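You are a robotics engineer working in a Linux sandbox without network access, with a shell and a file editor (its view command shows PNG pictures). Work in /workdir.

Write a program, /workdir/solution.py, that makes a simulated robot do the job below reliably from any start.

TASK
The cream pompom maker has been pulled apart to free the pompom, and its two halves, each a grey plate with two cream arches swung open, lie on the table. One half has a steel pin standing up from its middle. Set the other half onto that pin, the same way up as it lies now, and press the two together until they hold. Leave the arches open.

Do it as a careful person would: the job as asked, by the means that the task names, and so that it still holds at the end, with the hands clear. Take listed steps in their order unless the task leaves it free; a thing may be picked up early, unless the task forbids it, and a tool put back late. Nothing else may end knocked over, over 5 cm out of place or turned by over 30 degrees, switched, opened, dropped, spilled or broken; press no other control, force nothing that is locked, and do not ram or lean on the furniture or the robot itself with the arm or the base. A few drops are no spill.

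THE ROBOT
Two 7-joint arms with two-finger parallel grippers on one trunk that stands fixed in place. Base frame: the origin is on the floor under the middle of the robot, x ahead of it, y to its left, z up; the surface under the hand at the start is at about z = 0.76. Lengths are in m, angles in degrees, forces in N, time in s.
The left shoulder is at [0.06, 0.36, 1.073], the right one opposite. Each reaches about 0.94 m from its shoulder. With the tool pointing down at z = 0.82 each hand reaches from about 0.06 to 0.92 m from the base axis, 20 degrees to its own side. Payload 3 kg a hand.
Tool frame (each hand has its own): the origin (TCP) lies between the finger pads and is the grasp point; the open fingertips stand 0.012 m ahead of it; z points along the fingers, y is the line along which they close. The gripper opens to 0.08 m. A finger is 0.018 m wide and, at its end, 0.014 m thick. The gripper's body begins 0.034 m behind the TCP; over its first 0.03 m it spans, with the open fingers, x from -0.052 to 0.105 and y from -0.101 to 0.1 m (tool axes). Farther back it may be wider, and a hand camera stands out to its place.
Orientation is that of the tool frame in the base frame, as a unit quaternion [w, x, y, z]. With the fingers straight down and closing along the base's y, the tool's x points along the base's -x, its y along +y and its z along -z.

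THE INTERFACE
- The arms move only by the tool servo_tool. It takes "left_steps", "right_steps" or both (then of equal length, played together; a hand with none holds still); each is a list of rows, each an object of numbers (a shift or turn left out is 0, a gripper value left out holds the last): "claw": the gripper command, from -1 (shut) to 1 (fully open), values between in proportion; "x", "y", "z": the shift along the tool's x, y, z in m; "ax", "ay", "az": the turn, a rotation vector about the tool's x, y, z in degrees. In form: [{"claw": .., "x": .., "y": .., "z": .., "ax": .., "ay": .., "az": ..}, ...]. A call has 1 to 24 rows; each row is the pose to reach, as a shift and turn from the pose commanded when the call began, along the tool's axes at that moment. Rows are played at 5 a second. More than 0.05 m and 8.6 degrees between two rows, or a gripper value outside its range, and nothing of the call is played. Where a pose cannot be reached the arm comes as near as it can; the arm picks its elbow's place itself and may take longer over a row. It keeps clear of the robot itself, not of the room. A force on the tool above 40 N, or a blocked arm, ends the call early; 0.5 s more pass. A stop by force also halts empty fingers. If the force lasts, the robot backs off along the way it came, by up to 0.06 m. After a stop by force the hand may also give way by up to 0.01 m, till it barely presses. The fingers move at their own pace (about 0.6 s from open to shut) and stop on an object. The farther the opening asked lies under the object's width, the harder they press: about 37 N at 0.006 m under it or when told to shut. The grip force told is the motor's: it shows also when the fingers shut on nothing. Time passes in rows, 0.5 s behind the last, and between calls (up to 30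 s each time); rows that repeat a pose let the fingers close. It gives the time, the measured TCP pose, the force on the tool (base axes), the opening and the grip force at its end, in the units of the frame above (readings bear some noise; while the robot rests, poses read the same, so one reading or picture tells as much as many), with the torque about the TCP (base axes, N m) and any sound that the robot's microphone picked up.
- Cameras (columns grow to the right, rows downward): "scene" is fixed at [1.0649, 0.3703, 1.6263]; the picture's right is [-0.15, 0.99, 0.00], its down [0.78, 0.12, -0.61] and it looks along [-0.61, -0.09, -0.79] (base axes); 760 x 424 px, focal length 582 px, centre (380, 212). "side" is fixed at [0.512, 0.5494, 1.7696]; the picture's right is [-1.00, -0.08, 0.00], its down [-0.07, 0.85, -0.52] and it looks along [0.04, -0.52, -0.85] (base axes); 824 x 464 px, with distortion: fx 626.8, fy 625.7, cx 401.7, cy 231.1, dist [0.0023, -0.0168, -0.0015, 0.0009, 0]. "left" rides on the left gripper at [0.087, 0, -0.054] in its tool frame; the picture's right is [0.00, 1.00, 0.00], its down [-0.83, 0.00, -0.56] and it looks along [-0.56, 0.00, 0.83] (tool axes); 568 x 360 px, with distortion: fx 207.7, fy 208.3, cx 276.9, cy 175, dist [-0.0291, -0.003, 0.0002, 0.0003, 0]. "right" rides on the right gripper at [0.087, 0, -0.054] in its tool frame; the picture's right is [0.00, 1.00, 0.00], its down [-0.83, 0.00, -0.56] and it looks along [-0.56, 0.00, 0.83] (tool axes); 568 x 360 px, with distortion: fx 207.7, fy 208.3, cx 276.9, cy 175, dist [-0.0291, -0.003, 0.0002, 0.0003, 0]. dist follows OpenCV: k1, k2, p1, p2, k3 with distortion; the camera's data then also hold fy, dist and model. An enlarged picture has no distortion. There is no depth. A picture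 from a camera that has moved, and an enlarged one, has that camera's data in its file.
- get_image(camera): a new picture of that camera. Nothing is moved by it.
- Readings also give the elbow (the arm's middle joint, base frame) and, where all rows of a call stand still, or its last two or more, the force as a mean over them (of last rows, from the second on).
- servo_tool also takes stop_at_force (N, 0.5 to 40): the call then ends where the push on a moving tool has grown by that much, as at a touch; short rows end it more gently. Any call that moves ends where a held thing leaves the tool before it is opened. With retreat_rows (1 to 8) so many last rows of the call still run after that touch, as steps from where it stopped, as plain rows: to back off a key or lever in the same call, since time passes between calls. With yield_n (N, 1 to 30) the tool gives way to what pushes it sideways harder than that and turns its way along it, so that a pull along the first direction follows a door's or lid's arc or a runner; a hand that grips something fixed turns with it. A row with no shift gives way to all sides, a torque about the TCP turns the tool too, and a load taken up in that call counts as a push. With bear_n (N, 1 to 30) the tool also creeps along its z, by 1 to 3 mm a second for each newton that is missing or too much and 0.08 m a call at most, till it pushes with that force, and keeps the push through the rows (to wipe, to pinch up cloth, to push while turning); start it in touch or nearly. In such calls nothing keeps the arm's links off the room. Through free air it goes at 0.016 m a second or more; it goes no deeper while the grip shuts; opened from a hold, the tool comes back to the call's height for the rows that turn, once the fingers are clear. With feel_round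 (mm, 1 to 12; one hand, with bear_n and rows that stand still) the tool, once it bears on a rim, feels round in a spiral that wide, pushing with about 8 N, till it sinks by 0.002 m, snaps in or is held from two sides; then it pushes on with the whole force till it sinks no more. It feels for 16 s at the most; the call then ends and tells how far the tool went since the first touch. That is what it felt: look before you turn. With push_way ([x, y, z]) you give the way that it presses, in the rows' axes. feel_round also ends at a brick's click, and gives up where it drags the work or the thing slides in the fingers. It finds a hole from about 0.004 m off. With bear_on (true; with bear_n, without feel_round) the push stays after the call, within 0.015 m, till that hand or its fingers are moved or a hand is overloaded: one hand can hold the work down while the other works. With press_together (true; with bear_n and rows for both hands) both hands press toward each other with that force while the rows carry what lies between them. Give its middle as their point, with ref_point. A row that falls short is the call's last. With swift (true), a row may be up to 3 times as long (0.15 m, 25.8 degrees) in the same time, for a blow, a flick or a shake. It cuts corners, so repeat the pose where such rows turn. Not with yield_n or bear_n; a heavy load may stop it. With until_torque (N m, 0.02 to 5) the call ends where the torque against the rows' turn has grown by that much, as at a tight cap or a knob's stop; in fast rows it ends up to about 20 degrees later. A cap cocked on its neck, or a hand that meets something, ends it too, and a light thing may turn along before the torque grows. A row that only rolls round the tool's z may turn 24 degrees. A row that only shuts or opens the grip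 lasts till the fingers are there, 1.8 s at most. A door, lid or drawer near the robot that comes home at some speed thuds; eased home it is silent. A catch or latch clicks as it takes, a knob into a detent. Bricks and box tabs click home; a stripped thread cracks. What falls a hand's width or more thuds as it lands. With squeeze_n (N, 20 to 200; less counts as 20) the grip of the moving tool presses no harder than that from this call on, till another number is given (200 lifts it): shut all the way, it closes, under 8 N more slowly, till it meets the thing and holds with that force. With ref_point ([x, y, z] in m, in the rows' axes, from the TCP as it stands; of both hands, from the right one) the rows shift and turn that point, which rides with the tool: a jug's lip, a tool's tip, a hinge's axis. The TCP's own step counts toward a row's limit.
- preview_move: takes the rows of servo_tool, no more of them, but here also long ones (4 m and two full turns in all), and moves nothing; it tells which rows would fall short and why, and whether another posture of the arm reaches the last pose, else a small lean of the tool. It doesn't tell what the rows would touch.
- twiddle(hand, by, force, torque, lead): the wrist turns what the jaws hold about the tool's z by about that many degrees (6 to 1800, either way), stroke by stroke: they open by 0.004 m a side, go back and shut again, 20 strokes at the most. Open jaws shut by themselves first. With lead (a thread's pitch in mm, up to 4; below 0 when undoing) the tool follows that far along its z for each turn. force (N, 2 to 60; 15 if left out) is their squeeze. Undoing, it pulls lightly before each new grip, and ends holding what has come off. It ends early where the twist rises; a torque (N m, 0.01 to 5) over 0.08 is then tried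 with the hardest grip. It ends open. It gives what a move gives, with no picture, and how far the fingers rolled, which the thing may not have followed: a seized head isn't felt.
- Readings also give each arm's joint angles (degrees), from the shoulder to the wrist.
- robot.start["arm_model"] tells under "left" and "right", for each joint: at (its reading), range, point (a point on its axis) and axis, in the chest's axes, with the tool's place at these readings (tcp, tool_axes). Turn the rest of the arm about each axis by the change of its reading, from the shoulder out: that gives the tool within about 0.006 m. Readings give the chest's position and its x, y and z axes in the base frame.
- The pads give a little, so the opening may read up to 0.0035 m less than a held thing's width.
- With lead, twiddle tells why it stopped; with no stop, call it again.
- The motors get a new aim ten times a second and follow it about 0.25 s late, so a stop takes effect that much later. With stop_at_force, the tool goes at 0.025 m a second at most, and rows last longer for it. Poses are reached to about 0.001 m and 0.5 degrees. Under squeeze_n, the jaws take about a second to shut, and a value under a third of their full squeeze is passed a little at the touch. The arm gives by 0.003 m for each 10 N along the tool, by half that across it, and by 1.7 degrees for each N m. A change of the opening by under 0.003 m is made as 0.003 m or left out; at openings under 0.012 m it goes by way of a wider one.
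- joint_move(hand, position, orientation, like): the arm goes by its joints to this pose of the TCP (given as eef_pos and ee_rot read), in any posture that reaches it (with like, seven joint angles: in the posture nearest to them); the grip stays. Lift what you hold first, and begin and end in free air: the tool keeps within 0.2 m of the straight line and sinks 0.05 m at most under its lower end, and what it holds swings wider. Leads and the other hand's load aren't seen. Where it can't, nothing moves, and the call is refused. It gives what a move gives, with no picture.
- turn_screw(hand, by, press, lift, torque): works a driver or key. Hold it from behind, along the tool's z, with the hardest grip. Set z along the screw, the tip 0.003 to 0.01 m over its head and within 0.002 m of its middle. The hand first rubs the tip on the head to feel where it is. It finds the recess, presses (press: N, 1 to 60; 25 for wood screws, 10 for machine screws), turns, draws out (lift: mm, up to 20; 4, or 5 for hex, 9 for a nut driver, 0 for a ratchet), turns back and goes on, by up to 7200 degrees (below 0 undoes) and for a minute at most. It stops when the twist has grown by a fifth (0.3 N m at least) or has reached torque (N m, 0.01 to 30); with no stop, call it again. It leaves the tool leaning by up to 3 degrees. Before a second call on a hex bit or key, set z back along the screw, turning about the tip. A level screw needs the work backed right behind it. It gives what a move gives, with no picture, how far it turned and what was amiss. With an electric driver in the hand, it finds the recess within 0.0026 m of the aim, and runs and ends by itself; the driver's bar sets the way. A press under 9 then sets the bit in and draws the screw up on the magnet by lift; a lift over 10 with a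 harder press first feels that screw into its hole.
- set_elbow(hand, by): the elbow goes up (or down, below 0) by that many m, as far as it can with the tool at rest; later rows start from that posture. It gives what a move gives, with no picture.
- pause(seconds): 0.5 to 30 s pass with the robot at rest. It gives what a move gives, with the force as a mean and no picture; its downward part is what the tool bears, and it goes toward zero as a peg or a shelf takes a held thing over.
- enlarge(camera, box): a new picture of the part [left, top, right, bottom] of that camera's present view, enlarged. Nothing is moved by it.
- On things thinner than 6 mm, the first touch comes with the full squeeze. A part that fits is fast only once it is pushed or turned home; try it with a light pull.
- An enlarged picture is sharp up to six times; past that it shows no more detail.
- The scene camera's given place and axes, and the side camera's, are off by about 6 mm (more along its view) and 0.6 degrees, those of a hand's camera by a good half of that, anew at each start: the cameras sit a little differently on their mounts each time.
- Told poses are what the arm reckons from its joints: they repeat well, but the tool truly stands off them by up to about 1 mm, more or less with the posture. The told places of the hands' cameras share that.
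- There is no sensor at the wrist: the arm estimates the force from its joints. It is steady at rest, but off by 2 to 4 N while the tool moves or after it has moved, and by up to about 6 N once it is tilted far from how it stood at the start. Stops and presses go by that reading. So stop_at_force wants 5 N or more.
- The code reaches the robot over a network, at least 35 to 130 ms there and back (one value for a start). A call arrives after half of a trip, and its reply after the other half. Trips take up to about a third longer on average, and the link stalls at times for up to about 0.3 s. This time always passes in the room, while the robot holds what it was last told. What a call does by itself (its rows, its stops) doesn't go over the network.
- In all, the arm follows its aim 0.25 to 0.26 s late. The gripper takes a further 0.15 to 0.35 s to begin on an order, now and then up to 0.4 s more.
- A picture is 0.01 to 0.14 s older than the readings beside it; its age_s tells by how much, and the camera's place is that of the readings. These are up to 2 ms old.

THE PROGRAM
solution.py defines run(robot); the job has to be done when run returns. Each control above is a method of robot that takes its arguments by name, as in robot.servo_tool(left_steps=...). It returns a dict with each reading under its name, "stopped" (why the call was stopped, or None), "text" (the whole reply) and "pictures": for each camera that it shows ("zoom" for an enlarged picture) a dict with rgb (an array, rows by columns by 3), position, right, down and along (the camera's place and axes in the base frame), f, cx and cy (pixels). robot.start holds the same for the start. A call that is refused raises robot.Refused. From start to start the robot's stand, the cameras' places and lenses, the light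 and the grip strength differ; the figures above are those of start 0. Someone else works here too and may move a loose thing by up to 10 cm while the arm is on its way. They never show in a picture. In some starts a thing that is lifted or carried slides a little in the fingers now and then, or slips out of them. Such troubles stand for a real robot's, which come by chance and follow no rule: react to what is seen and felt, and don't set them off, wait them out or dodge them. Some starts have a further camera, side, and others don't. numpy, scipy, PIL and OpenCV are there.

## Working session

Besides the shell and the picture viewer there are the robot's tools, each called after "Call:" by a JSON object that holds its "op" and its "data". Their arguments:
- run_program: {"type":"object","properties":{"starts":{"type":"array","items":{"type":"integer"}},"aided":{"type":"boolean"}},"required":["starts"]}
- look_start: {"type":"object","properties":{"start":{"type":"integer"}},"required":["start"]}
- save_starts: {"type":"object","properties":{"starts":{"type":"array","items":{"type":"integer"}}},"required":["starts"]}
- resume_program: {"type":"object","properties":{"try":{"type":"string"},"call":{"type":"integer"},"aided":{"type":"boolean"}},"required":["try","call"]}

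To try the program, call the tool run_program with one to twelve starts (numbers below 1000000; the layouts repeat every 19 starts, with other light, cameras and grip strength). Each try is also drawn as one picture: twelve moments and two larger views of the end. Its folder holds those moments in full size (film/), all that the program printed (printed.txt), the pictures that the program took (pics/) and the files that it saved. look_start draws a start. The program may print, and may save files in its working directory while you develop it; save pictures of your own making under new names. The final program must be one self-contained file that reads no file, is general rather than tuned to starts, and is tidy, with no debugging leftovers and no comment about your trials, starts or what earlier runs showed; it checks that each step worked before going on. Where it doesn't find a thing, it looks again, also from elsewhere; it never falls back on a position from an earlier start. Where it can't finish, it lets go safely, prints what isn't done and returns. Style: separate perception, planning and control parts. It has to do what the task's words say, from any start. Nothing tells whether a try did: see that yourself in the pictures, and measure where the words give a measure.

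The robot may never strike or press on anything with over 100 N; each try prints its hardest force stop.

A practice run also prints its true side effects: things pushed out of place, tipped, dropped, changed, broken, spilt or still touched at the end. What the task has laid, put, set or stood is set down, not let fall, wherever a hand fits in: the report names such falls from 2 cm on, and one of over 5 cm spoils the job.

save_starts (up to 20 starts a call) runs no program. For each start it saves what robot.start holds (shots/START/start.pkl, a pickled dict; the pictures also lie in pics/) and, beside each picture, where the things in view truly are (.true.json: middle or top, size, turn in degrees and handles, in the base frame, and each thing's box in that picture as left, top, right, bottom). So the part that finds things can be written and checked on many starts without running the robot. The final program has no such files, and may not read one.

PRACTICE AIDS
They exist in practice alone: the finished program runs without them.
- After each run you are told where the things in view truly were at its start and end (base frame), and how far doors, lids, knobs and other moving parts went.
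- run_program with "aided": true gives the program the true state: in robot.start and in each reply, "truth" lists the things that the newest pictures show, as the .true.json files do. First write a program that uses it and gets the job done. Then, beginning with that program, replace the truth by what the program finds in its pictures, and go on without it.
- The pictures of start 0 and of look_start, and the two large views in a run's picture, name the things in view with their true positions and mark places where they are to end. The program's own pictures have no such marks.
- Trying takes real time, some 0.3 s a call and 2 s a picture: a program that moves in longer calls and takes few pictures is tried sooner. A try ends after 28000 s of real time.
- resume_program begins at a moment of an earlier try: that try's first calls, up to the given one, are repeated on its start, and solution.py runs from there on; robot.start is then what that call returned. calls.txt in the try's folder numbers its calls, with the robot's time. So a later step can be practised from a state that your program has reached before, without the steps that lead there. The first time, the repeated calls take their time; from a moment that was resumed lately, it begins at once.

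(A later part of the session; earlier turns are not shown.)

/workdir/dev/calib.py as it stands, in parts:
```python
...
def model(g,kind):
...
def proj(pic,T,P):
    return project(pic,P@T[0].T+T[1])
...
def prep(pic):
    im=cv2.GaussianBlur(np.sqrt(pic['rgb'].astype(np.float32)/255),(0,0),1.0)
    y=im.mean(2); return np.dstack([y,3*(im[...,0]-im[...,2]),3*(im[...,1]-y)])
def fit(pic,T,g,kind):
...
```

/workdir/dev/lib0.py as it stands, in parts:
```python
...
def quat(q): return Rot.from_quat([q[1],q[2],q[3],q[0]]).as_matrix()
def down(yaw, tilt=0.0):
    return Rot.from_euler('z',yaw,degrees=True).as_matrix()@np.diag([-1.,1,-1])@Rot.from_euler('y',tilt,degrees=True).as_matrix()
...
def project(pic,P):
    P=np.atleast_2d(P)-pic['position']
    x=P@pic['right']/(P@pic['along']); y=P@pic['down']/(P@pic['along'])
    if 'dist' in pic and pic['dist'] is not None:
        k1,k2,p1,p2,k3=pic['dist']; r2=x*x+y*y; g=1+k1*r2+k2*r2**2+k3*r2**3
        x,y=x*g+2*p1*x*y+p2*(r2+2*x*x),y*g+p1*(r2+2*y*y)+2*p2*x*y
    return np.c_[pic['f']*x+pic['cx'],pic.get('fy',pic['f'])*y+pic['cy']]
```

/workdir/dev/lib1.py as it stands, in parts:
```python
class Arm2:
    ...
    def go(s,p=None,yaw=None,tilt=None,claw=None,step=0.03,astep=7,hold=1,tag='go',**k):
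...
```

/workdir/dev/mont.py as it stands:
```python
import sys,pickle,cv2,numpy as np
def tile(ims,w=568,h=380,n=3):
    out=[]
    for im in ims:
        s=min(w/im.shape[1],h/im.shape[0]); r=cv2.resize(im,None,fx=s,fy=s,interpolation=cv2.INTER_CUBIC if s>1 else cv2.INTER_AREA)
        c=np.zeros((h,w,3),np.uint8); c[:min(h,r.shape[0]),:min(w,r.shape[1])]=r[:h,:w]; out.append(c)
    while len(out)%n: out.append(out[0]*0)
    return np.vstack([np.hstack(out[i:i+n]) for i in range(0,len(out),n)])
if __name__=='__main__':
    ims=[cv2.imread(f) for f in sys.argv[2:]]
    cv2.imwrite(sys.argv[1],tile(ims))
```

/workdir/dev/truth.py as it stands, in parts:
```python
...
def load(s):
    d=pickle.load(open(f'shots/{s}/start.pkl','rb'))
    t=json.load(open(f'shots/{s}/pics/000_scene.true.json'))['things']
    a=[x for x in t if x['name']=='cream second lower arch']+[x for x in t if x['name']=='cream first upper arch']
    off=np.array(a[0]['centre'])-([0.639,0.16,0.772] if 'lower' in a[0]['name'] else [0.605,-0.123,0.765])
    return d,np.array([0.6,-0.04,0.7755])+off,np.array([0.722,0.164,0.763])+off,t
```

Call:
{"op": "resume_program", "data": {"try": "005_start0", "call": 32}}

```text
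start 0: the program ran to its end; ended at 102 s after 55 calls; force stops 0; side effects: maker cream half is still touched; picture: runs/010_start0/film.png
truly, at the start (base frame, m): cream first upper arch middle [0.605, -0.123, 0.765], turned to 172.0 degrees (shut 0.0, open 180.0); pompom maker half middle [0.6, -0.04, 0.768], turned -90.0 degrees; cream second upper arch middle [0.597, 0.043, 0.765], turned to 168.0 degrees (shut 0.0, open 180.0); orange first upper arch middle [0.599, 0.604, 0.781], turned to 0.0 degrees (shut 0.0, open 180.0); comb middle [0.575, 0.78, 0.762], turned -82.0 degrees; orange first lower arch middle [0.599, 0.604, 0.772], turned to 0.0 degrees (shut 0.0, open 180.0); pompom maker half middle [0.615, 0.605, 0.785], turned -98.0 degrees; pompom hanging loop middle [0.725, 0.049, 0.765]; pompom maker middle [0.615, 0.605, 0.768], turned -98.0 degrees; pompom middle [0.709, 0.098, 0.786]; orange second upper arch middle [0.631, 0.606, 0.781], turned to -0.0 degrees (shut 0.0, open 180.0); loose yarn middle [0.707, -0.321, 0.773]; orange second lower arch middle [0.631, 0.606, 0.772], turned to -0.0 degrees (shut 0.0, open 180.0); cream second lower arch middle [0.639, 0.16, 0.772], turned to 168.0 degrees (shut 0.0, open 180.0); pompom maker half middle [0.6, 0.46, 0.785], turned -78.0 degrees; red first upper arch middle [0.594, 0.455, 0.782], turned to 0.0 degrees (shut 0.0, open 180.0)
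truly, at the end (base frame, m): cream pompom maker pin middle [0.717, 0.16, 0.781], turned to -0.0 degrees (shut 0.0, open 360.0); pompom maker half middle [0.722, 0.163, 0.807], turned -1.0 degrees; pompom maker middle [0.717, 0.16, 0.768], turned -2.0 degrees; pompom middle [0.709, 0.098, 0.786]; cream second upper arch middle [0.639, 0.162, 0.8], turned to 167.2 degrees (shut 0.0, open 180.0); cream first upper arch middle [0.805, 0.168, 0.808], turned to 172.0 degrees (shut 0.0, open 180.0); cream first lower arch middle [0.8, 0.163, 0.772], turned to 172.1 degrees (shut 0.0, open 180.0); short pompom tie middle [0.755, 0.094, 0.763]; long pompom tie middle [0.759, 0.094, 0.765]; cream second lower arch middle [0.634, 0.16, 0.772], turned to 168.4 degrees (shut 0.0, open 180.0); yarn snippet middle [0.758, 0.248, 0.761], turned -98.0 degrees; pompom hanging loop middle [0.725, 0.049, 0.765]; pompom tie middle [0.718, 0.405, 0.764]; cereal bowl middle [0.97, 0.09, 0.794], turned -90.0 degrees; pompom middle [0.746, 0.452, 0.78]; index card middle [0.575, -0.455, 0.761], turned -87.0 degrees
truly, parts that move: cream first upper arch turns from 0 (shut) to 180 (open) degrees: 172 at the start, 171.9 to 172 on the way, 172 at the end; cream second upper arch turns from 0 (shut) to 180 (open) degrees: 168 at the start, 167.1 to 168 on the way, 167.2 at the end; orange first upper arch turns from 0 (shut) to 180 (open) degrees: 0 at the start, 0 to 0 on the way, 0 at the end; orange first lower arch turns from 0 (shut) to 180 (open) degrees: 0 at the start, 0 to 0 on the way, 0 at the end; orange second upper arch turns from 0 (shut) to 180 (open) degrees: -0 at the start, -0 to -0 on the way, -0 at the end; orange second lower arch turns from 0 (shut) to 180 (open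) degrees: -0 at the start, -0 to -0 on the way, -0 at the end; cream second lower arch turns from 0 (shut) to 180 (open) degrees: 168 at the start, 168 to 168.4 on the way, 168.4 at the end; red first upper arch turns from 0 (shut) to 180 (open) degrees: 0 at the start, 0 to 0 on the way, 0 at the end
ne [723.6 164.1 818. ] [724.1 163.4 818.2] [1.6, -0.3, 0.7] [0.03, 0.07, -0.06] 0.0453 []
None [723.6 164.1 808. ] [723.  163.5 808.1] [1.0, -0.7, 2.6] [-0.01, 0.03, 0.02] 0.0453 []
None [723.6 164.1 806. ] [723.1 163.3 805.7] [1.8, 0.1, 2.9] [-0.11, 0.14, 0.04] 0.0453 []
None [723.6 164.1 804. ] [723.4 162.9 803.9] [1.0, -0.6, 1.8] [0.1, 0.03, -0.05] 0.0453 []
None [723.6 164.1 802. ] [723.5 162.9 801.5] [1.2, -0.3, 2.2] [0.04, 0.09, -0.02] 0.0453 []
None [723.6 164.1 800. ] [723.4 163.  800.3] [0.5, 0.2, 1.8] [-0.03, 0.03, -0.04] 0.0453 []
None [723.6 164.1 798. ] [723.3 162.8 798.3] [1.6, -1.5, 1.6] [0.08, 0.11, -0.03] 0.0453 []
None [723.6 164.1 796. ] [723.6 163.  797.1] [1.4, -0.8, 4.6] [-0.03, 0.18, -0.03] 0.0453 []
None [723.6 164.1 818. ] [723.2 162.4 818. ] [0.8, -0.1, 1.4] [-0.04, 0.05, 0.03] 0.0453 []
off 0.0017
None [723.1 164.1 818. ] [723.2 162.5 818. ] [0.8, -0.2, 1.4] [-0.05, 0.06, 0.02] 0.0453 []
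None [723.1 164.1 808. ] [723.3 163.1 807.5] [0.9, -1.0, 0.8] [0.06, 0.07, 0.02] 0.0453 []
None [723.1 164.1 806. ] [723.4 163.2 806.1] [1.3, -1.7, 0.2] [0.08, 0.11, 0.04] 0.0453 []
None [723.1 164.1 804. ] [723.3 162.9 804. ] [1.7, -0.6, 0.8] [-0.06, 0.2, 0.08] 0.0453 []
None [723.1 164.1 802. ] [723.2 163.  802.2] [1.5, -1.6, 1.6] [-0.01, 0.18, 0.03] 0.0453 []
None [723.1 164.1 800. ] [723.2 162.9 799.7] [1.3, -0.2, 2.2] [-0.15, 0.21, -0.02] 0.0453 []
None [723.1 164.1 798. ] [723.3 163.1 797.7] [0.2, 0.6, 3.2] [-0.28, 0.12, -0.09] 0.0453 []
None [723.1 164.1 796. ] [723.  162.  796.8] [-0.2, 0.0, 4.5] [-0.18, 0.26, -0.03] 0.0451 []
None [723.1 164.1 818. ] [723.2 162.1 818.2] [2.3, -1.3, 1.8] [0.12, 0.28, 0.07] 0.0453 []
off 0.0012
None [722.6 164.1 818. ] [723.2 162.  818.1] [2.1, -1.4, 1.7] [0.12, 0.26, 0.08] 0.0453 []
None [722.6 164.1 808. ] [722.9 162.4 807.8] [0.3, -0.7, 2.5] [0.01, 0.11, -0.04] 0.0453 []
None [722.6 164.1 806. ] [722.9 162.4 805.7] [0.1, 0.5, 3.4] [-0.14, 0.21, -0.09] 0.0453 []
None [722.6 164.1 804. ] [722.7 162.6 803.8] [1.7, -0.5, 1.5] [0.01, 0.32, -0.07] 0.0453 []
None [722.6 164.1 802. ] [722.7 162.8 802.3] [0.3, 0.0, 2.5] [-0.09, 0.18, -0.11] 0.0453 []
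None [722.6 164.1 800. ] [723.  162.6 800.2] [-0.1, 0.4, 2.7] [-0.18, 0.14, -0.11] 0.0453 []
None [722.6 164.1 798. ] [721.8 162.5 798.4] [1.0, 0.4, 2.7] [-0.16, 0.28, -0.12] 0.0453 []
None [722.6 164.1 796. ] [722.5 162.2 796.3] [0.5, 1.4, 5.4] [-0.26, 0.32, -0.14] 0.0453 []
None [722.6 164.1 818. ] [722.2 162.1 818.1] [1.6, -0.3, 0.4] [0.07, 0.16, 0.05] 0.0453 []
```

```bash
cd /workdir; head -32 runs/010_start0/printed.txt | cut -c1-130
```

```text
None [722.2 164.  818. ] [722.3 163.6 818.1] [1.3, -1.7, 2.3] [0.17, 0.2, 0.19] 0.0453 []
off 0.0045
None [725.9 164.1 818. ] [725.9 164.1 818.1] [0.6, -1.2, 1.8] [0.1, 0.19, 0.12] 0.0453 []
None [725.9 164.1 808. ] [726.1 164.4 808.2] [1.3, 0.8, 2.2] [-0.1, 0.01, 0.12] 0.0453 []
None [725.9 164.1 806. ] [726.  164.3 806.4] [1.1, -0.7, 2.9] [0.0, 0.01, 0.14] 0.0453 []
None [725.9 164.1 804. ] [726.1 164.5 803.9] [2.0, -1.6, 1.2] [0.12, 0.23, 0.12] 0.0453 []
None [725.9 164.1 802. ] [726.3 164.5 802.4] [0.5, -1.1, 1.3] [0.11, 0.06, 0.12] 0.0453 []
None [725.9 164.1 800. ] [726.3 164.5 800.3] [0.6, 0.6, 2.5] [-0.08, -0.01, 0.07] 0.0453 []
None [725.9 164.1 798. ] [726.3 164.5 798.4] [0.0, -1.0, 2.5] [0.04, 0.02, 0.11] 0.0453 []
None [725.9 164.1 796. ] [726.4 164.4 796. ] [0.8, 0.0, 2.3] [-0.1, 0.09, 0.12] 0.0453 []
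None [725.9 164.1 818. ] [726.4 163.8 817.5] [0.8, -0.7, 1.4] [0.07, -0.01, -0.04] 0.0453 []
off 0.0035
None [724.9 164.1 818. ] [725.4 163.7 818.4] [0.7, -0.4, 0.3] [0.01, 0.07, 0.01] 0.0453 []
None [724.9 164.1 808. ] [725.3 164.1 807.9] [-0.2, -0.8, 2.2] [-0.01, 0.04, 0.07] 0.0453 []
None [724.9 164.1 806. ] [725.3 164.1 805.9] [-1.0, 1.3, 2.4] [-0.19, -0.01, 0.06] 0.0453 []
None [724.9 164.1 804. ] [725.3 164.2 803.6] [0.2, 0.3, 1.5] [-0.05, 0.1, 0.09] 0.0453 []
None [724.9 164.1 802. ] [725.3 164.1 802.3] [0.1, -0.4, 2.4] [-0.02, 0.1, 0.1] 0.0453 []
None [724.9 164.1 800. ] [725.3 164.1 800.1] [-0.6, 0.2, 0.2] [-0.06, -0.03, 0.03] 0.0453 []
None [724.9 164.1 798. ] [725.5 163.3 798.1] [-0.6, -1.0, 2.0] [-0.01, -0.07, 0.05] 0.0453 []
None [724.9 164.1 796. ] [725.7 162.9 796.2] [0.6, -0.7, 1.8] [-0.04, 0.02, 0.18] 0.0453 []
None [724.9 164.1 818. ] [725.2 163.3 817.8] [0.6, -1.6, 0.0] [0.09, 0.01, -0.07] 0.0451 []
off 0.0028
None [724.2 164.1 818. ] [724.3 163.1 817.8] [2.2, -1.8, 0.7] [0.08, 0.16, 0.03] 0.0451 []
None [724.2 164.1 808. ] [724.1 163.3 808.1] [1.6, -0.3, 3.5] [-0.16, 0.29, 0.03] 0.0453 []
None [724.2 164.1 806. ] [724.3 163.3 806.1] [0.8, 0.8, 3.6] [-0.29, 0.17, -0.02] 0.0453 []
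None [724.2 164.1 804. ] [724.1 163.5 804.2] [0.2, -1.4, 3.5] [-0.07, 0.17, -0.07] 0.0453 []
None [724.2 164.1 802. ] [724.1 163.4 802.1] [1.1, -0.5, 2.7] [-0.15, 0.25, -0.16] 0.0453 []
None [724.2 164.1 800. ] [724.4 163.5 799.8] [2.0, 0.0, 1.5] [-0.13, 0.29, -0.1] 0.0453 []
None [724.2 164.1 798. ] [724.2 163.3 798.3] [1.3, 0.5, 1.1] [-0.2, 0.24, -0.12] 0.0453 []
None [724.2 164.1 796. ] [724.4 163.3 797.1] [2.2, 1.3, 4.1] [-0.22, 0.43, -0.03] 0.0453 []
None [724.2 164.1 818. ] [724.  163.4 818.2] [1.6, -0.4, 0.7] [0.04, 0.08, -0.05] 0.0453 []
off 0.0022
```

```bash
cd /workdir; cat dev/lib0.py dev/lib1.py > solution.py; cat >> solution.py <<'E'
def run(robot):
    a=Arm2(robot,'left'); b=Arm2(robot,'right')
    L=np.array([0.822,0.114,0.763])
    b.go([0.4,-0.5,1.0],step=0.045)
    a.go([0.7,0.2,0.95],yaw=-120,step=0.045)
    a.go(L+[0,0,0.09],yaw=-134,tilt=20,hold=2); print(a.last['left_joint angles'])
    log=[]
    rs=np.random.RandomState(0)
    def rec():
        pic=robot.enlarge(camera='left',box=[200,110,360,260])['pictures']['zoom']
        log.append((a.p.copy(),a.last,pic))
    for k in range(4):
        c=L+np.r_[rs.uniform(-.001,.001,2),0]
        a.go(c+[0,0,0.09],step=0.01); rec()
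        a.go(c+[0,0,0.06],step=0.01); rec()
        for z in (0.057,0.054,0.052,0.050):
            a.go(c+[0,0,z]); rec()
        a.go(a.p+[0,0,0.0],hold=5); rec()
        a.go(a.p+np.r_[rs.uniform(-.001,.001,2),0]); rec()
    print(a.last['left_joint angles'])
    pickle.dump(log,open('log.pkl','wb'))
E
```

```text
(no output)
```

Call:
{"op": "run_program", "data": {"starts": [2]}}

```text
start 2: the program ran to its end; ended at 54 s after 67 calls; force stops 0; side effects: none; picture: runs/011_start2/film.png
truly, at the start (base frame, m): cream first upper arch middle [0.705, -0.173, 0.765], turned to 172.0 degrees (shut 0.0, open 180.0); pompom maker half middle [0.7, -0.09, 0.768], turned -90.0 degrees; pompom maker half middle [0.7, 0.41, 0.785], turned -78.0 degrees; red first upper arch middle [0.694, 0.405, 0.782], turned to 0.0 degrees (shut 0.0, open 180.0); red first lower arch middle [0.694, 0.405, 0.771], turned to 0.0 degrees (shut 0.0, open 180.0); index card middle [0.675, -0.505, 0.761], turned -87.0 degrees; red second upper arch middle [0.706, 0.415, 0.782], turned to -0.0 degrees (shut 0.0, open 180.0); loose yarn middle [0.807, -0.371, 0.773]; cream second upper arch middle [0.697, -0.007, 0.765], turned to 168.0 degrees (shut 0.0, open 180.0); red second lower arch middle [0.706, 0.415, 0.771], turned to -0.0 degrees (shut 0.0, open 180.0); pompom maker middle [0.7, 0.41, 0.768], turned -78.0 degrees; cream second lower arch middle [0.739, 0.11, 0.772], turned to 168.0 degrees (shut 0.0, open 180.0); yarn snippet middle [0.77, 0.35, 0.761], turned 4.0 degrees; rubber stamp middle [0.78, -0.545, 0.798], turned -84.0 degrees; orange first upper arch middle [0.699, 0.554, 0.781], turned to 0.0 degrees (shut 0.0, open 180.0); pompom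 tie middle [0.819, 0.355, 0.764]
truly, at the end (base frame, m): cream pompom maker pin middle [0.822, 0.114, 0.781], turned to -0.0 degrees (shut 0.0, open 360.0); pompom maker middle [0.822, 0.114, 0.768], turned 1.0 degrees; pompom middle [0.809, 0.048, 0.786]; short pompom tie middle [0.855, 0.044, 0.763]; cream second lower arch middle [0.739, 0.11, 0.772], turned to 168.0 degrees (shut 0.0, open 180.0); long pompom tie middle [0.859, 0.044, 0.765]; cream first lower arch middle [0.905, 0.121, 0.772], turned to 172.0 degrees (shut 0.0, open 180.0); pompom hanging loop middle [0.825, -0.001, 0.765]; cream second upper arch middle [0.697, -0.007, 0.765], turned to 168.0 degrees (shut 0.0, open 180.0); pompom maker half middle [0.7, -0.09, 0.768], turned -90.0 degrees; pompom tie middle [0.819, 0.355, 0.764]; yarn snippet middle [0.77, 0.35, 0.761], turned 4.0 degrees; cereal bowl middle [1.07, 0.04, 0.794], turned -90.0 degrees; pompom middle [0.846, 0.402, 0.78]; cream first upper arch middle [0.705, -0.173, 0.765], turned to 172.0 degrees (shut 0.0, open 180.0); red first upper arch middle [0.694, 0.405, 0.782], turned to 0.0 degrees (shut 0.0, open 180.0)
truly, parts that move: cream first upper arch turns from 0 (shut) to 180 (open) degrees: 172 at the start, 172 to 172 on the way, 172 at the end; red first upper arch turns from 0 (shut) to 180 (open) degrees: 0 at the start, 0 to 0 on the way, 0 at the end; red first lower arch turns from 0 (shut) to 180 (open) degrees: 0 at the start, 0 to 0 on the way, 0 at the end; red second upper arch turns from 0 (shut) to 180 (open) degrees: -0 at the start, -0 to -0 on the way, -0 at the end; cream second upper arch turns from 0 (shut) to 180 (open) degrees: 168 at the start, 168 to 168 on the way, 168 at the end; red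 second lower arch turns from 0 (shut) to 180 (open) degrees: -0 at the start, -0 to -0 on the way, -0 at the end; cream second lower arch turns from 0 (shut) to 180 (open) degrees: 168 at the start, 168 to 168 on the way, 168 at the end; orange first upper arch turns from 0 (shut) to 180 (open) degrees: 0 at the start, 0 to 0 on the way, 0 at the end
2.9] open 0.0799 0.0 []
go None 25.7 cmd [821.8 114.3 817. ] err [-0.9  0.  -1. ] [-0.18  0.16 -0.  ] F [0.9, -0.3, 1.6] open 0.0799 0.1 []
go None 26.8 cmd [821.8 114.3 815. ] err [-0.8  0.1 -1.5] [-0.18  0.16 -0.  ] F [1.0, 0.1, 1.9] open 0.0799 0.1 []
go None 28.0 cmd [821.8 114.3 813. ] err [-1.   0.1 -1.2] [-0.18  0.16 -0.  ] F [1.2, 0.3, 2.0] open 0.0799 0.2 []
go None 30.0 cmd [821.8 114.3 813. ] err [-1.   0.1 -1.2] [-0.18  0.16 -0.  ] F [1.2, 0.3, 2.0] open 0.0799 0.1 []
go None 31.1 cmd [821.7 115.1 813. ] err [-0.4  0.2 -1.1] [-0.18  0.16 -0.  ] F [0.8, 0.0, 1.4] open 0.0799 0.0 []
go None 33.1 cmd [822.9 113.8 853. ] err [-0.9  0.4 -1.7] [-0.22  0.27  0.01] F [1.3, -0.3, 0.5] open 0.0799 0.1 []
go None 34.8 cmd [822.9 113.8 823. ] err [-0.5  1.  -1. ] [-0.18  0.16 -0.  ] F [1.4, -0.7, 2.1] open 0.0799 0.1 []
go None 36.0 cmd [822.9 113.8 820. ] err [-0.7  0.8 -1. ] [-0.18  0.16 -0.  ] F [1.4, -1.0, 2.3] open 0.0799 0.0 []
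go None 37.1 cmd [822.9 113.8 817. ] err [-0.6  0.6 -1.7] [-0.18  0.16 -0.  ] F [1.4, -1.0, 2.4] open 0.0799 0.1 []
go None 38.3 cmd [822.9 113.8 815. ] err [-0.7  0.7 -1.7] [-0.18  0.16 -0.  ] F [1.6, -1.0, 2.0] open 0.0799 0.1 []
go None 39.5 cmd [822.9 113.8 813. ] err [-0.9  0.7 -1.5] [-0.18  0.16 -0.  ] F [1.7, -0.8, 2.0] open 0.0799 0.0 []
go None 41.4 cmd [822.9 113.8 813. ] err [-0.9  0.6 -1.5] [-0.18  0.16 -0.  ] F [1.7, -0.9, 2.0] open 0.0799 0.1 []
go None 42.6 cmd [823.5 113.8 813. ] err [-1.5  0.6 -1.5] [-0.18  0.16 -0.  ] F [1.7, -0.9, 2.0] open 0.0799 0.0 []
go None 44.6 cmd [822.1 114.9 853. ] err [-0.8 -0.2 -1. ] [-0.18  0.16 -0.  ] F [1.8, -0.8, -0.1] open 0.0799 0.0 []
go None 46.3 cmd [822.1 114.9 823. ] err [-0.8  0.3 -1.2] [-0.18  0.16 -0.  ] F [1.6, 0.2, 1.9] open 0.0799 0.1 []
go None 47.5 cmd [822.1 114.9 820. ] err [-0.7  0.3 -1.1] [-0.18  0.16 -0.  ] F [1.5, -0.2, 1.7] open 0.0799 0.0 []
go None 48.6 cmd [822.1 114.9 817. ] err [-0.9  0.2 -1.6] [-0.18  0.16 -0.  ] F [1.3, -0.4, 1.7] open 0.0799 0.1 []
go None 49.8 cmd [822.1 114.9 815. ] err [-0.9  0.2 -1.8] [-0.18  0.16 -0.  ] F [1.3, -0.8, 2.2] open 0.0799 0.1 []
go None 51.0 cmd [822.1 114.9 813. ] err [-0.8  0.  -1.4] [-0.18  0.16 -0.  ] F [0.8, -0.9, 2.4] open 0.0799 0.1 []
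go None 52.9 cmd [822.1 114.9 813. ] err [-0.8  0.  -1.4] [-0.18  0.16 -0.  ] F [0.9, -0.9, 2.2] open 0.0799 0.1 []
go None 54.1 cmd [821.3 114.  813. ] err [-0.5  0.1 -1.5] [-0.18  0.16 -0.  ] F [1.0, -0.8, 2.2] open 0.0799 0.0 []
[19.2, 63.2, 3.0, 59.7, -26.7, 51.9, -97.9]
```

```bash
cd /workdir; cat > dev/t2.py <<'E'
from calib import *
np.set_printoptions(precision=2)
gL=np.array([16.8,40,3.36,24,0.9,13.45,1.93,42.5])
log=pickle.load(open('runs/011_start2/log.pkl','rb'))
T=None; L=np.array([0.822,0.114,0.763])
for cmd,o,pic in log:
    if T is None:
        R=np.eye(3);c=L
        P,N,G=model(gL,0); im=prep(pic)
        gm=cv2.GaussianBlur(np.sqrt(np.sqrt((cv2.Sobel(im,-1,1,0)**2+cv2.Sobel(im,-1,0,1)**2).sum(2))),(0,0),1.5)
        best=max(((map_coordinates(gm,proj(pic,(R,c+np.array([dx,dy,0])),P[G==0])[:,::-1].T,order=1).mean(),dx,dy) for dx in np.arange(-.008,.008,.0004) for dy in np.arange(-.008,.008,.0004)))
        T=(R,c+np.array([best[1],best[2],0]))
    T,m,r=fit(pic,T,gL,0)
    tcp=np.array(o['left_eef_pos']); Rt=down(-134,20)
    C=np.c_[pic['right'],pic['down'],pic['along']]
    if cmd is log[0][0]: M=Rt.T@C
    Rc=C@M.T
    camtcp=pic['position']-Rc@[0.087,0,-0.054]
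    print('cmd',(cmd-L)*1000,'tcp-cmd',(tcp-cmd)*1000,'camtcp-cmd',(camtcp-cmd)*1000,'rot',Rot.from_matrix(Rc@Rt.T).as_rotvec(degrees=True),'obj',(T[1]-L)*1000,np.degrees(T[0][:2,2]))
E
python3 dev/t2.py
```

```text
cmd [ 0.1   0.43 90.  ] tcp-cmd [-0.9   0.37 -1.4 ] camtcp-cmd [ 0.63  0.55 -3.1 ] rot [ 0. -0.  0.] obj [ 2.86  3.29 -5.79] [-0.25  0.55]
cmd [ 0.1   0.43 60.  ] tcp-cmd [-1.    0.77 -0.9 ] camtcp-cmd [ 0.69  0.95 -2.33] rot [ 0.   -0.04 -0.  ] obj [ 3.14  3.26 -5.75] [-0.45  0.34]
cmd [ 0.1   0.43 57.  ] tcp-cmd [-1.1   0.67 -1.3 ] camtcp-cmd [ 0.49  0.84 -2.83] rot [-0.01 -0.04 -0.  ] obj [ 2.92  3.14 -5.88] [-0.27  0.31]
cmd [ 0.1   0.43 54.  ] tcp-cmd [-1.1   0.57 -1.  ] camtcp-cmd [ 0.58  1.07 -2.43] rot [ 0.01 -0.02  0.01] obj [ 2.92  3.34 -5.64] [-0.4   0.56]
cmd [ 0.1   0.43 52.  ] tcp-cmd [-1.    0.97 -1.  ] camtcp-cmd [ 0.46  0.95 -2.71] rot [ 0.   -0.01  0.  ] obj [ 2.84  3.21 -5.89] [-0.13  0.13]
cmd [ 0.1   0.43 50.  ] tcp-cmd [-1.    0.77 -1.1 ] camtcp-cmd [ 0.37  0.77 -2.43] rot [ 0.01 -0.03 -0.01] obj [ 2.79  3.05 -5.55] [-0.31  0.31]
cmd [ 0.1   0.43 50.  ] tcp-cmd [-1.    0.77 -1.  ] camtcp-cmd [ 0.37  0.77 -2.43] rot [ 0.01 -0.03 -0.01] obj [ 2.76  3.   -5.68] [-0.23  0.28]
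cmd [ 0.3   0.52 50.  ] tcp-cmd [-1.2   0.68 -1.  ] camtcp-cmd [ 0.16  0.68 -2.43] rot [ 0.01 -0.03 -0.01] obj [ 2.78  3.03 -5.65] [-0.11  0.28]
cmd [-0.15  0.29 90.  ] tcp-cmd [-0.65  0.61 -1.2 ] camtcp-cmd [ 0.83  0.68 -2.73] rot [ 0.   -0.03  0.02] obj [ 3.08  3.14 -5.67] [-0.41  0.09]
cmd [-0.15  0.29 60.  ] tcp-cmd [-1.15 -0.19 -1.2 ] camtcp-cmd [ 0.44  0.42 -2.55] rot [ 0.03 -0.03  0.01] obj [ 2.79  3.57 -5.61] [-0.52  0.38]
cmd [-0.15  0.29 57.  ] tcp-cmd [-0.85 -0.09 -1.1 ] camtcp-cmd [ 0.43  0.17 -2.61] rot [-0.01 -0.03  0.01] obj [ 2.81  3.28 -5.79] [-0.54  0.39]
cmd [-0.15  0.29 54.  ] tcp-cmd [-0.95  0.01 -1.  ] camtcp-cmd [ 0.54 -0.11 -2.63] rot [ 0.   -0.04  0.  ] obj [ 2.95  2.99 -5.85] [-0.59  0.4 ]
cmd [-0.15  0.29 52.  ] tcp-cmd [-0.85  0.11 -1.5 ] camtcp-cmd [ 0.46  0.19 -2.53] rot [ 0.   -0.04  0.01] obj [ 2.86  3.22 -5.66] [-0.45  0.39]
cmd [-0.15  0.29 50.  ] tcp-cmd [-1.05  0.11 -1.2 ] camtcp-cmd [ 0.83  0.19 -2.63] rot [ 0.01 -0.03  0.01] obj [ 3.21  3.18 -5.83] [-0.2   0.34]
cmd [-0.15  0.29 50.  ] tcp-cmd [-1.05  0.11 -1.2 ] camtcp-cmd [ 0.73  0.18 -2.62] rot [ 0.   -0.03  0.01] obj [ 3.1   3.14 -5.93] [-0.13  0.29]
cmd [-0.28  1.08 50.  ] tcp-cmd [-0.42  0.22 -1.1 ] camtcp-cmd [ 1.04  0.41 -2.62] rot [ 0.   -0.02  0.  ] obj [ 2.87  3.26 -5.77] [-0.22  0.36]
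cmd [ 0.93 -0.23 90.  ] tcp-cmd [-0.93  0.43 -1.7 ] camtcp-cmd [ 0.62  0.8  -2.91] rot [-0.01 -0.02 -0.01] obj [ 2.91  3.29 -5.57] [-0.54  0.42]
cmd [ 0.93 -0.23 60.  ] tcp-cmd [-0.53  1.03 -1.  ] camtcp-cmd [ 0.75  0.92 -2.63] rot [ 0.   -0.03 -0.  ] obj [ 2.92  3.14 -5.77] [-0.29  0.36]
cmd [ 0.93 -0.23 57.  ] tcp-cmd [-0.73  0.83 -1.  ] camtcp-cmd [ 0.72  0.9  -2.6 ] rot [-0.01 -0.01  0.  ] obj [ 2.86  3.11 -5.84] [-0.45  0.53]
cmd [ 0.93 -0.23 54.  ] tcp-cmd [-0.63  0.63 -1.7 ] camtcp-cmd [ 0.73  0.81 -3.01] rot [-0.   -0.01  0.  ] obj [ 2.88  3.05 -5.86] [-0.28  0.31]
cmd [ 0.93 -0.23 52.  ] tcp-cmd [-0.73  0.73 -1.7 ] camtcp-cmd [ 0.77  0.91 -2.93] rot [ 0.   -0.03  0.01] obj [ 2.88  3.14 -5.86] [-0.11  0.34]
cmd [ 0.93 -0.23 50.  ] tcp-cmd [-0.93  0.73 -1.5 ] camtcp-cmd [ 0.95  0.82 -2.83] rot [ 0.01 -0.03 -0.01] obj [ 3.12  3.12 -5.63] [-0.41  0.38]
cmd [ 0.93 -0.23 50.  ] tcp-cmd [-0.93  0.63 -1.5 ] camtcp-cmd [ 0.84  0.82 -2.83] rot [ 0.01 -0.03 -0.  ] obj [ 3.01  3.1  -5.72] [-0.37  0.44]
cmd [ 1.51 -0.18 50.  ] tcp-cmd [-1.51  0.58 -1.5 ] camtcp-cmd [ 0.26  0.77 -2.83] rot [ 0.01 -0.03 -0.  ] obj [ 3.01  3.11 -5.71] [-0.35  0.43]
cmd [ 0.14  0.85 90.  ] tcp-cmd [-0.84 -0.15 -1.  ] camtcp-cmd [ 0.75  0.01 -2.43] rot [-0.01 -0.03  0.  ] obj [ 2.98  3.14 -5.67] [-0.68  0.39]
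cmd [ 0.14  0.85 60.  ] tcp-cmd [-0.84  0.35 -1.2 ] camtcp-cmd [ 0.54  0.52 -2.63] rot [ 0.   -0.02  0.01] obj [ 2.75  3.13 -5.86] [-0.35  0.37]
cmd [ 0.14  0.85 57.  ] tcp-cmd [-0.74  0.35 -1.1 ] camtcp-cmd [ 0.57  0.53 -2.65] rot [ 0.   -0.05  0.01] obj [ 2.84  3.19 -5.94] [-0.36  0.38]
cmd [ 0.14  0.85 54.  ] tcp-cmd [-0.94  0.25 -1.6 ] camtcp-cmd [ 0.86  0.41 -3.23] rot [-0.   -0.04  0.02] obj [ 3.12  3.13 -6.07] [-0.52  0.5 ]
cmd [ 0.14  0.85 52.  ] tcp-cmd [-0.94  0.25 -1.8 ] camtcp-cmd [ 0.84  0.53 -3.03] rot [ 0.   -0.03  0.  ] obj [ 3.14  3.3  -5.71] [-0.13  0.21]
cmd [ 0.14  0.85 50.  ] tcp-cmd [-0.84  0.05 -1.4 ] camtcp-cmd [ 0.82  0.64 -2.73] rot [ 0.01 -0.02 -0.  ] obj [ 3.05  3.36 -5.55] [-0.22  0.47]
cmd [ 0.14  0.85 50.  ] tcp-cmd [-0.84  0.05 -1.4 ] camtcp-cmd [ 0.82  0.63 -2.72] rot [ 0.   -0.02 -0.  ] obj [ 3.05  3.34 -5.62] [-0.09  0.37]
cmd [-0.72  0.03 50.  ] tcp-cmd [-0.48  0.07 -1.5 ] camtcp-cmd [ 1.08  0.48 -2.83] rot [ 0.02 -0.01  0.01] obj [ 2.87  3.26 -5.77] [-0.2  0.3]
```

```bash
cd /workdir; ls runs/007_start0/pics runs/007_start0/film; python3 dev/mont.py view/a.png runs/007_start0/pics/*zoom.png runs/007_start0/film/11*.png
```

```text
runs/007_start0/film:
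00_32s.png
01_38s.png
02_38s.png
03_43s.png
04_43s.png
05_49s.png
06_49s.png
07_55s.png
08_55s.png
09_61s.png
10_61s.png
11_61s.png

runs/007_start0/pics:
043_zoom.json
043_zoom.png
062_left.json
062_left.png
063_zoom.json
063_zoom.png
064_zoom.json
064_zoom.png
069_left.json
069_left.png
070_zoom.json
070_zoom.png
071_zoom.json
071_zoom.png
```

View /workdir/view/a.png

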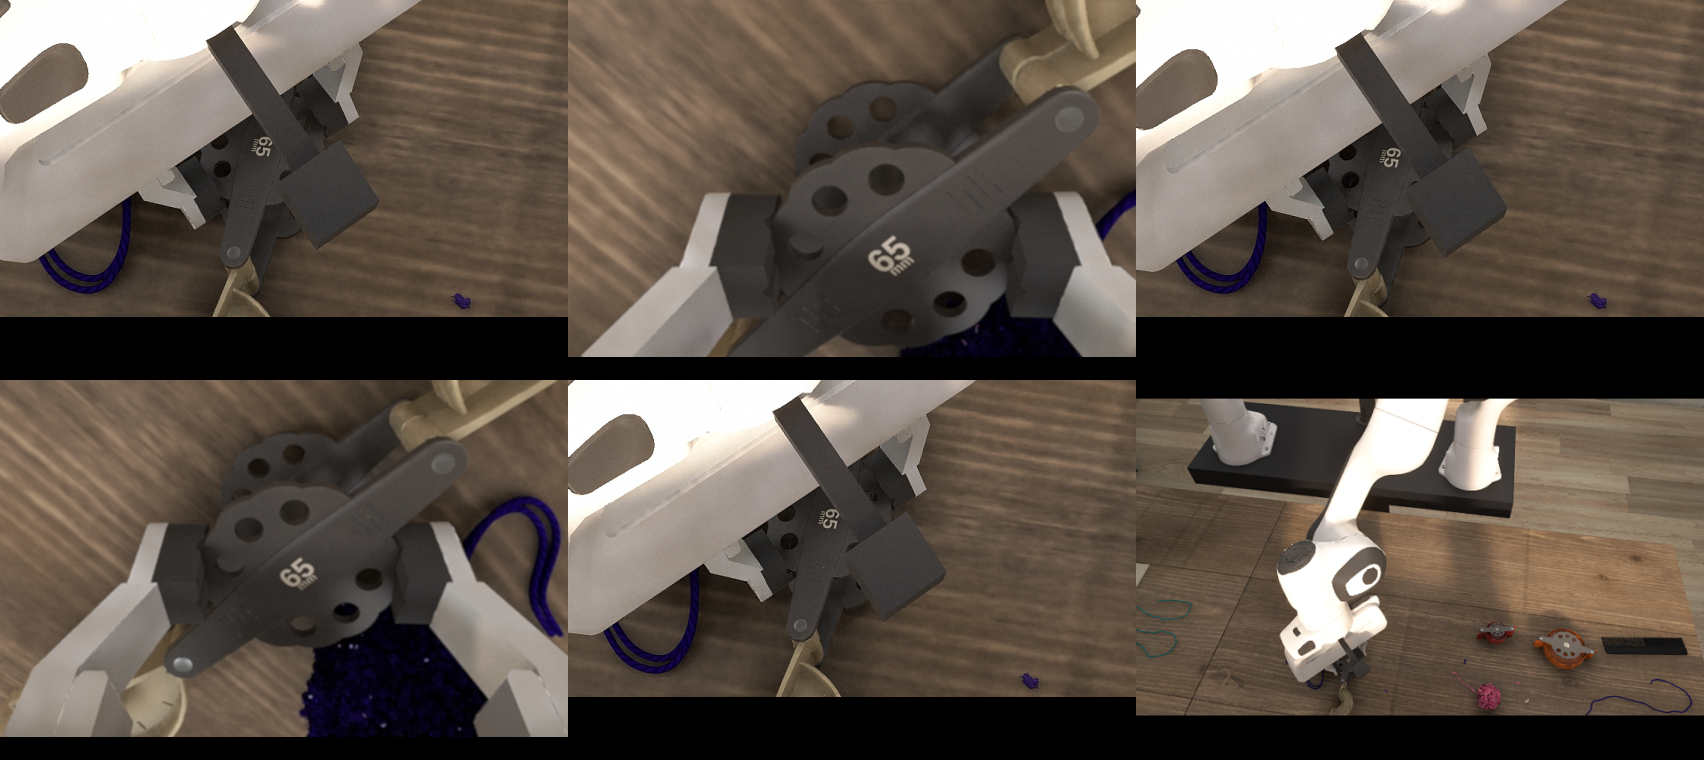

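```bash
cd /workdir; cat dev/lib0.py dev/lib1.py > solution.py; cat >> solution.py <<'E'
def run(robot):
    a=Arm2(robot,'left'); b=Arm2(robot,'right')
    b.go([0.4,-0.5,1.0],step=0.045)
    cam=robot.start['pictures']['scene']; c=cam['position']
    log=[]
    P=np.array([0.6,0.1,1.0])
    a.go(P,claw=0.3,step=0.045)
    def shot():
        u,v=project(cam,a.last['left_eef_pos']+np.array([0,0,.03]))[0]
        log.append((a.last,robot.enlarge(camera='scene',box=[max(0,int(u-150)),max(0,int(v-90)),int(u+150),int(v+90)])['pictures']['zoom']))
    v=c-P; az=np.degrees(np.arctan2(v[1],v[0])); el=np.degrees(np.arctan2(v[2],np.hypot(v[0],v[1])))
    a.go(yaw=az,tilt=-el*0.9,hold=2); shot()
    a.go(yaw=az-90,tilt=0,hold=2)
    R0=down(a.yaw,0); w=Rot.from_rotvec(np.cross([0,0,1.],v)/np.hypot(v[0],v[1])*-el*0.9,degrees=True).as_rotvec(degrees=True)
    w=R0.T@w
    a.last=robot.servo_tool(left_steps=[dict(ax=float(w[0]*k/6),ay=float(w[1]*k/6),az=float(w[2]*k/6)) for k in (1,2,3,4,5,6,6)]); shot()
    pickle.dump(log,open('log.pkl','wb'))
E
```

```text
(no output)
```

Call:
{"op": "run_program", "data": {"starts": [3]}}

```text
start 3: the program ran to its end; ended at 12 s after 7 calls; force stops 0; side effects: none; picture: runs/012_start3/film.png
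truly, at the start (base frame, m): cream second lower arch middle [0.639, 0.16, 0.772], turned to 168.0 degrees (shut 0.0, open 180.0); cream first upper arch middle [0.605, -0.123, 0.765], turned to 172.0 degrees (shut 0.0, open 180.0); pompom maker half middle [0.6, -0.04, 0.768], turned -90.0 degrees; pompom maker middle [0.722, 0.164, 0.768], turned 1.0 degrees; pompom middle [0.709, 0.098, 0.786]; yarn snippet middle [0.67, 0.4, 0.761], turned 4.0 degrees; pompom maker half middle [0.6, 0.46, 0.785], turned -78.0 degrees; red first upper arch middle [0.594, 0.455, 0.782], turned to 0.0 degrees (shut 0.0, open 180.0); red first lower arch middle [0.594, 0.455, 0.771], turned to 0.0 degrees (shut 0.0, open 180.0); red second upper arch middle [0.606, 0.465, 0.782], turned to -0.0 degrees (shut 0.0, open 180.0); cream second upper arch middle [0.597, 0.043, 0.765], turned to 168.0 degrees (shut 0.0, open 180.0); pompom tie middle [0.719, 0.405, 0.764]; red second lower arch middle [0.606, 0.465, 0.771], turned to -0.0 degrees (shut 0.0, open 180.0); pompom maker middle [0.6, 0.46, 0.768], turned -78.0 degrees; loose yarn middle [0.707, -0.321, 0.773]; cream first lower arch middle [0.805, 0.171, 0.772], turned to 172.0 degrees (shut 0.0, open 180.0)
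truly, at the end (base frame, m): pompom middle [0.709, 0.098, 0.786]; cream second lower arch middle [0.639, 0.16, 0.772], turned to 168.0 degrees (shut 0.0, open 180.0); cream second upper arch middle [0.597, 0.043, 0.765], turned to 168.0 degrees (shut 0.0, open 180.0); pompom maker half middle [0.6, -0.04, 0.768], turned -90.0 degrees; pompom hanging loop middle [0.725, 0.049, 0.765]; pompom maker middle [0.722, 0.164, 0.768], turned 1.0 degrees; short pompom tie middle [0.755, 0.094, 0.763]; long pompom tie middle [0.759, 0.094, 0.765]; index card middle [0.575, -0.455, 0.761], turned -87.0 degrees; cream first lower arch middle [0.805, 0.171, 0.772], turned to 172.0 degrees (shut 0.0, open 180.0); ink pad middle [0.615, -0.6, 0.768], turned -90.0 degrees; cream first upper arch middle [0.605, -0.123, 0.765], turned to 172.0 degrees (shut 0.0, open 180.0); rubber stamp middle [0.68, -0.495, 0.798], turned -84.0 degrees; yarn snippet middle [0.67, 0.4, 0.761], turned 4.0 degrees; pompom tie middle [0.719, 0.405, 0.764]; yarn winder spindle middle [0.775, -0.485, 0.83], turned to 0.0 degrees (shut 0.0, open 360.0)
truly, parts that move: cream second lower arch turns from 0 (shut) to 180 (open) degrees: 168 at the start, 168 to 168 on the way, 168 at the end; cream first upper arch turns from 0 (shut) to 180 (open) degrees: 172 at the start, 172 to 172 on the way, 172 at the end; red first upper arch turns from 0 (shut) to 180 (open) degrees: 0 at the start, 0 to 0 on the way, 0 at the end; red first lower arch turns from 0 (shut) to 180 (open) degrees: 0 at the start, 0 to 0 on the way, 0 at the end; red second upper arch turns from 0 (shut) to 180 (open) degrees: -0 at the start, -0 to -0 on the way, -0 at the end; cream second upper arch turns from 0 (shut) to 180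 (open) degrees: 168 at the start, 168 to 168 on the way, 168 at the end; red second lower arch turns from 0 (shut) to 180 (open) degrees: -0 at the start, -0 to -0 on the way, -0 at the end; cream first lower arch turns from 0 (shut) to 180 (open) degrees: 172 at the start, 172 to 172 on the way, 172 at the end
go None 2.8 cmd [ 400. -500. 1000.] err [-1.4  0.8 -0.6] [ 0.11 -0.11 -0.23] F [-0.6, -1.7, -1.0] open 0.08 0.1 []
go None 4.3 cmd [ 600.  100. 1000.] err [0.3 0.1 0. ] [0. 0. 0.] F [-0.6, -1.0, -0.1] open 0.0518 0.0 []
go None 6.3 cmd [ 600.  100. 1000.] err [ 0.2 -0.3  0.2] [0.12 0.19 0.26] F [0.1, -1.3, -1.0] open 0.0518 0.1 []
go None 10.1 cmd [ 600.  100. 1000.] err [ 0.5  0.1 -0.3] [0.09 0.08 0.16] F [-0.7, -0.6, -0.6] open 0.0518 0.0 []
```

```bash
cd /workdir; cat > dev/t3.py <<'E'
import sys,glob;sys.path.insert(0,'dev')
from lib0 import *
from ortho import grid
log=pickle.load(open(sorted(glob.glob('runs/*_start3/log.pkl'))[-1],'rb'))
out=[]
for (o,pic),(ax,off) in zip(log,[(1,[-0.035,0,0]),(0,[0,0,0])]):
    R=quat(o['left_ee_rot']);p=np.array(o['left_eef_pos'])
    print(R.T@(pic['position']-p))
    X,Y=np.meshgrid(np.arange(-.13,.13,.00025),np.arange(-.1,.03,.00025))
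    Q=np.zeros((X.size,3))+off; Q[:,ax]=X.ravel(); Q[:,2]=Y.ravel()
    uv=project(pic,Q@R.T+p).astype(np.float32).reshape(X.shape+(2,))
    im=cv2.remap(pic['rgb'][:,:,::-1].copy(),uv[...,0],uv[...,1],cv2.INTER_CUBIC)
    for x in range(0,1040,40):
        for y in range(0,520,40): cv2.circle(im,(x,y),3 if x==520 or y==400 else 1,(0,0,255),-1)
    out.append(im)
cv2.imwrite('view/a.png',np.vstack(out))
E
python3 dev/t3.py
```

```text
[-0.6135651  -0.00150694 -0.03783238]
[-0.00290598  0.61374429 -0.03532631]
```

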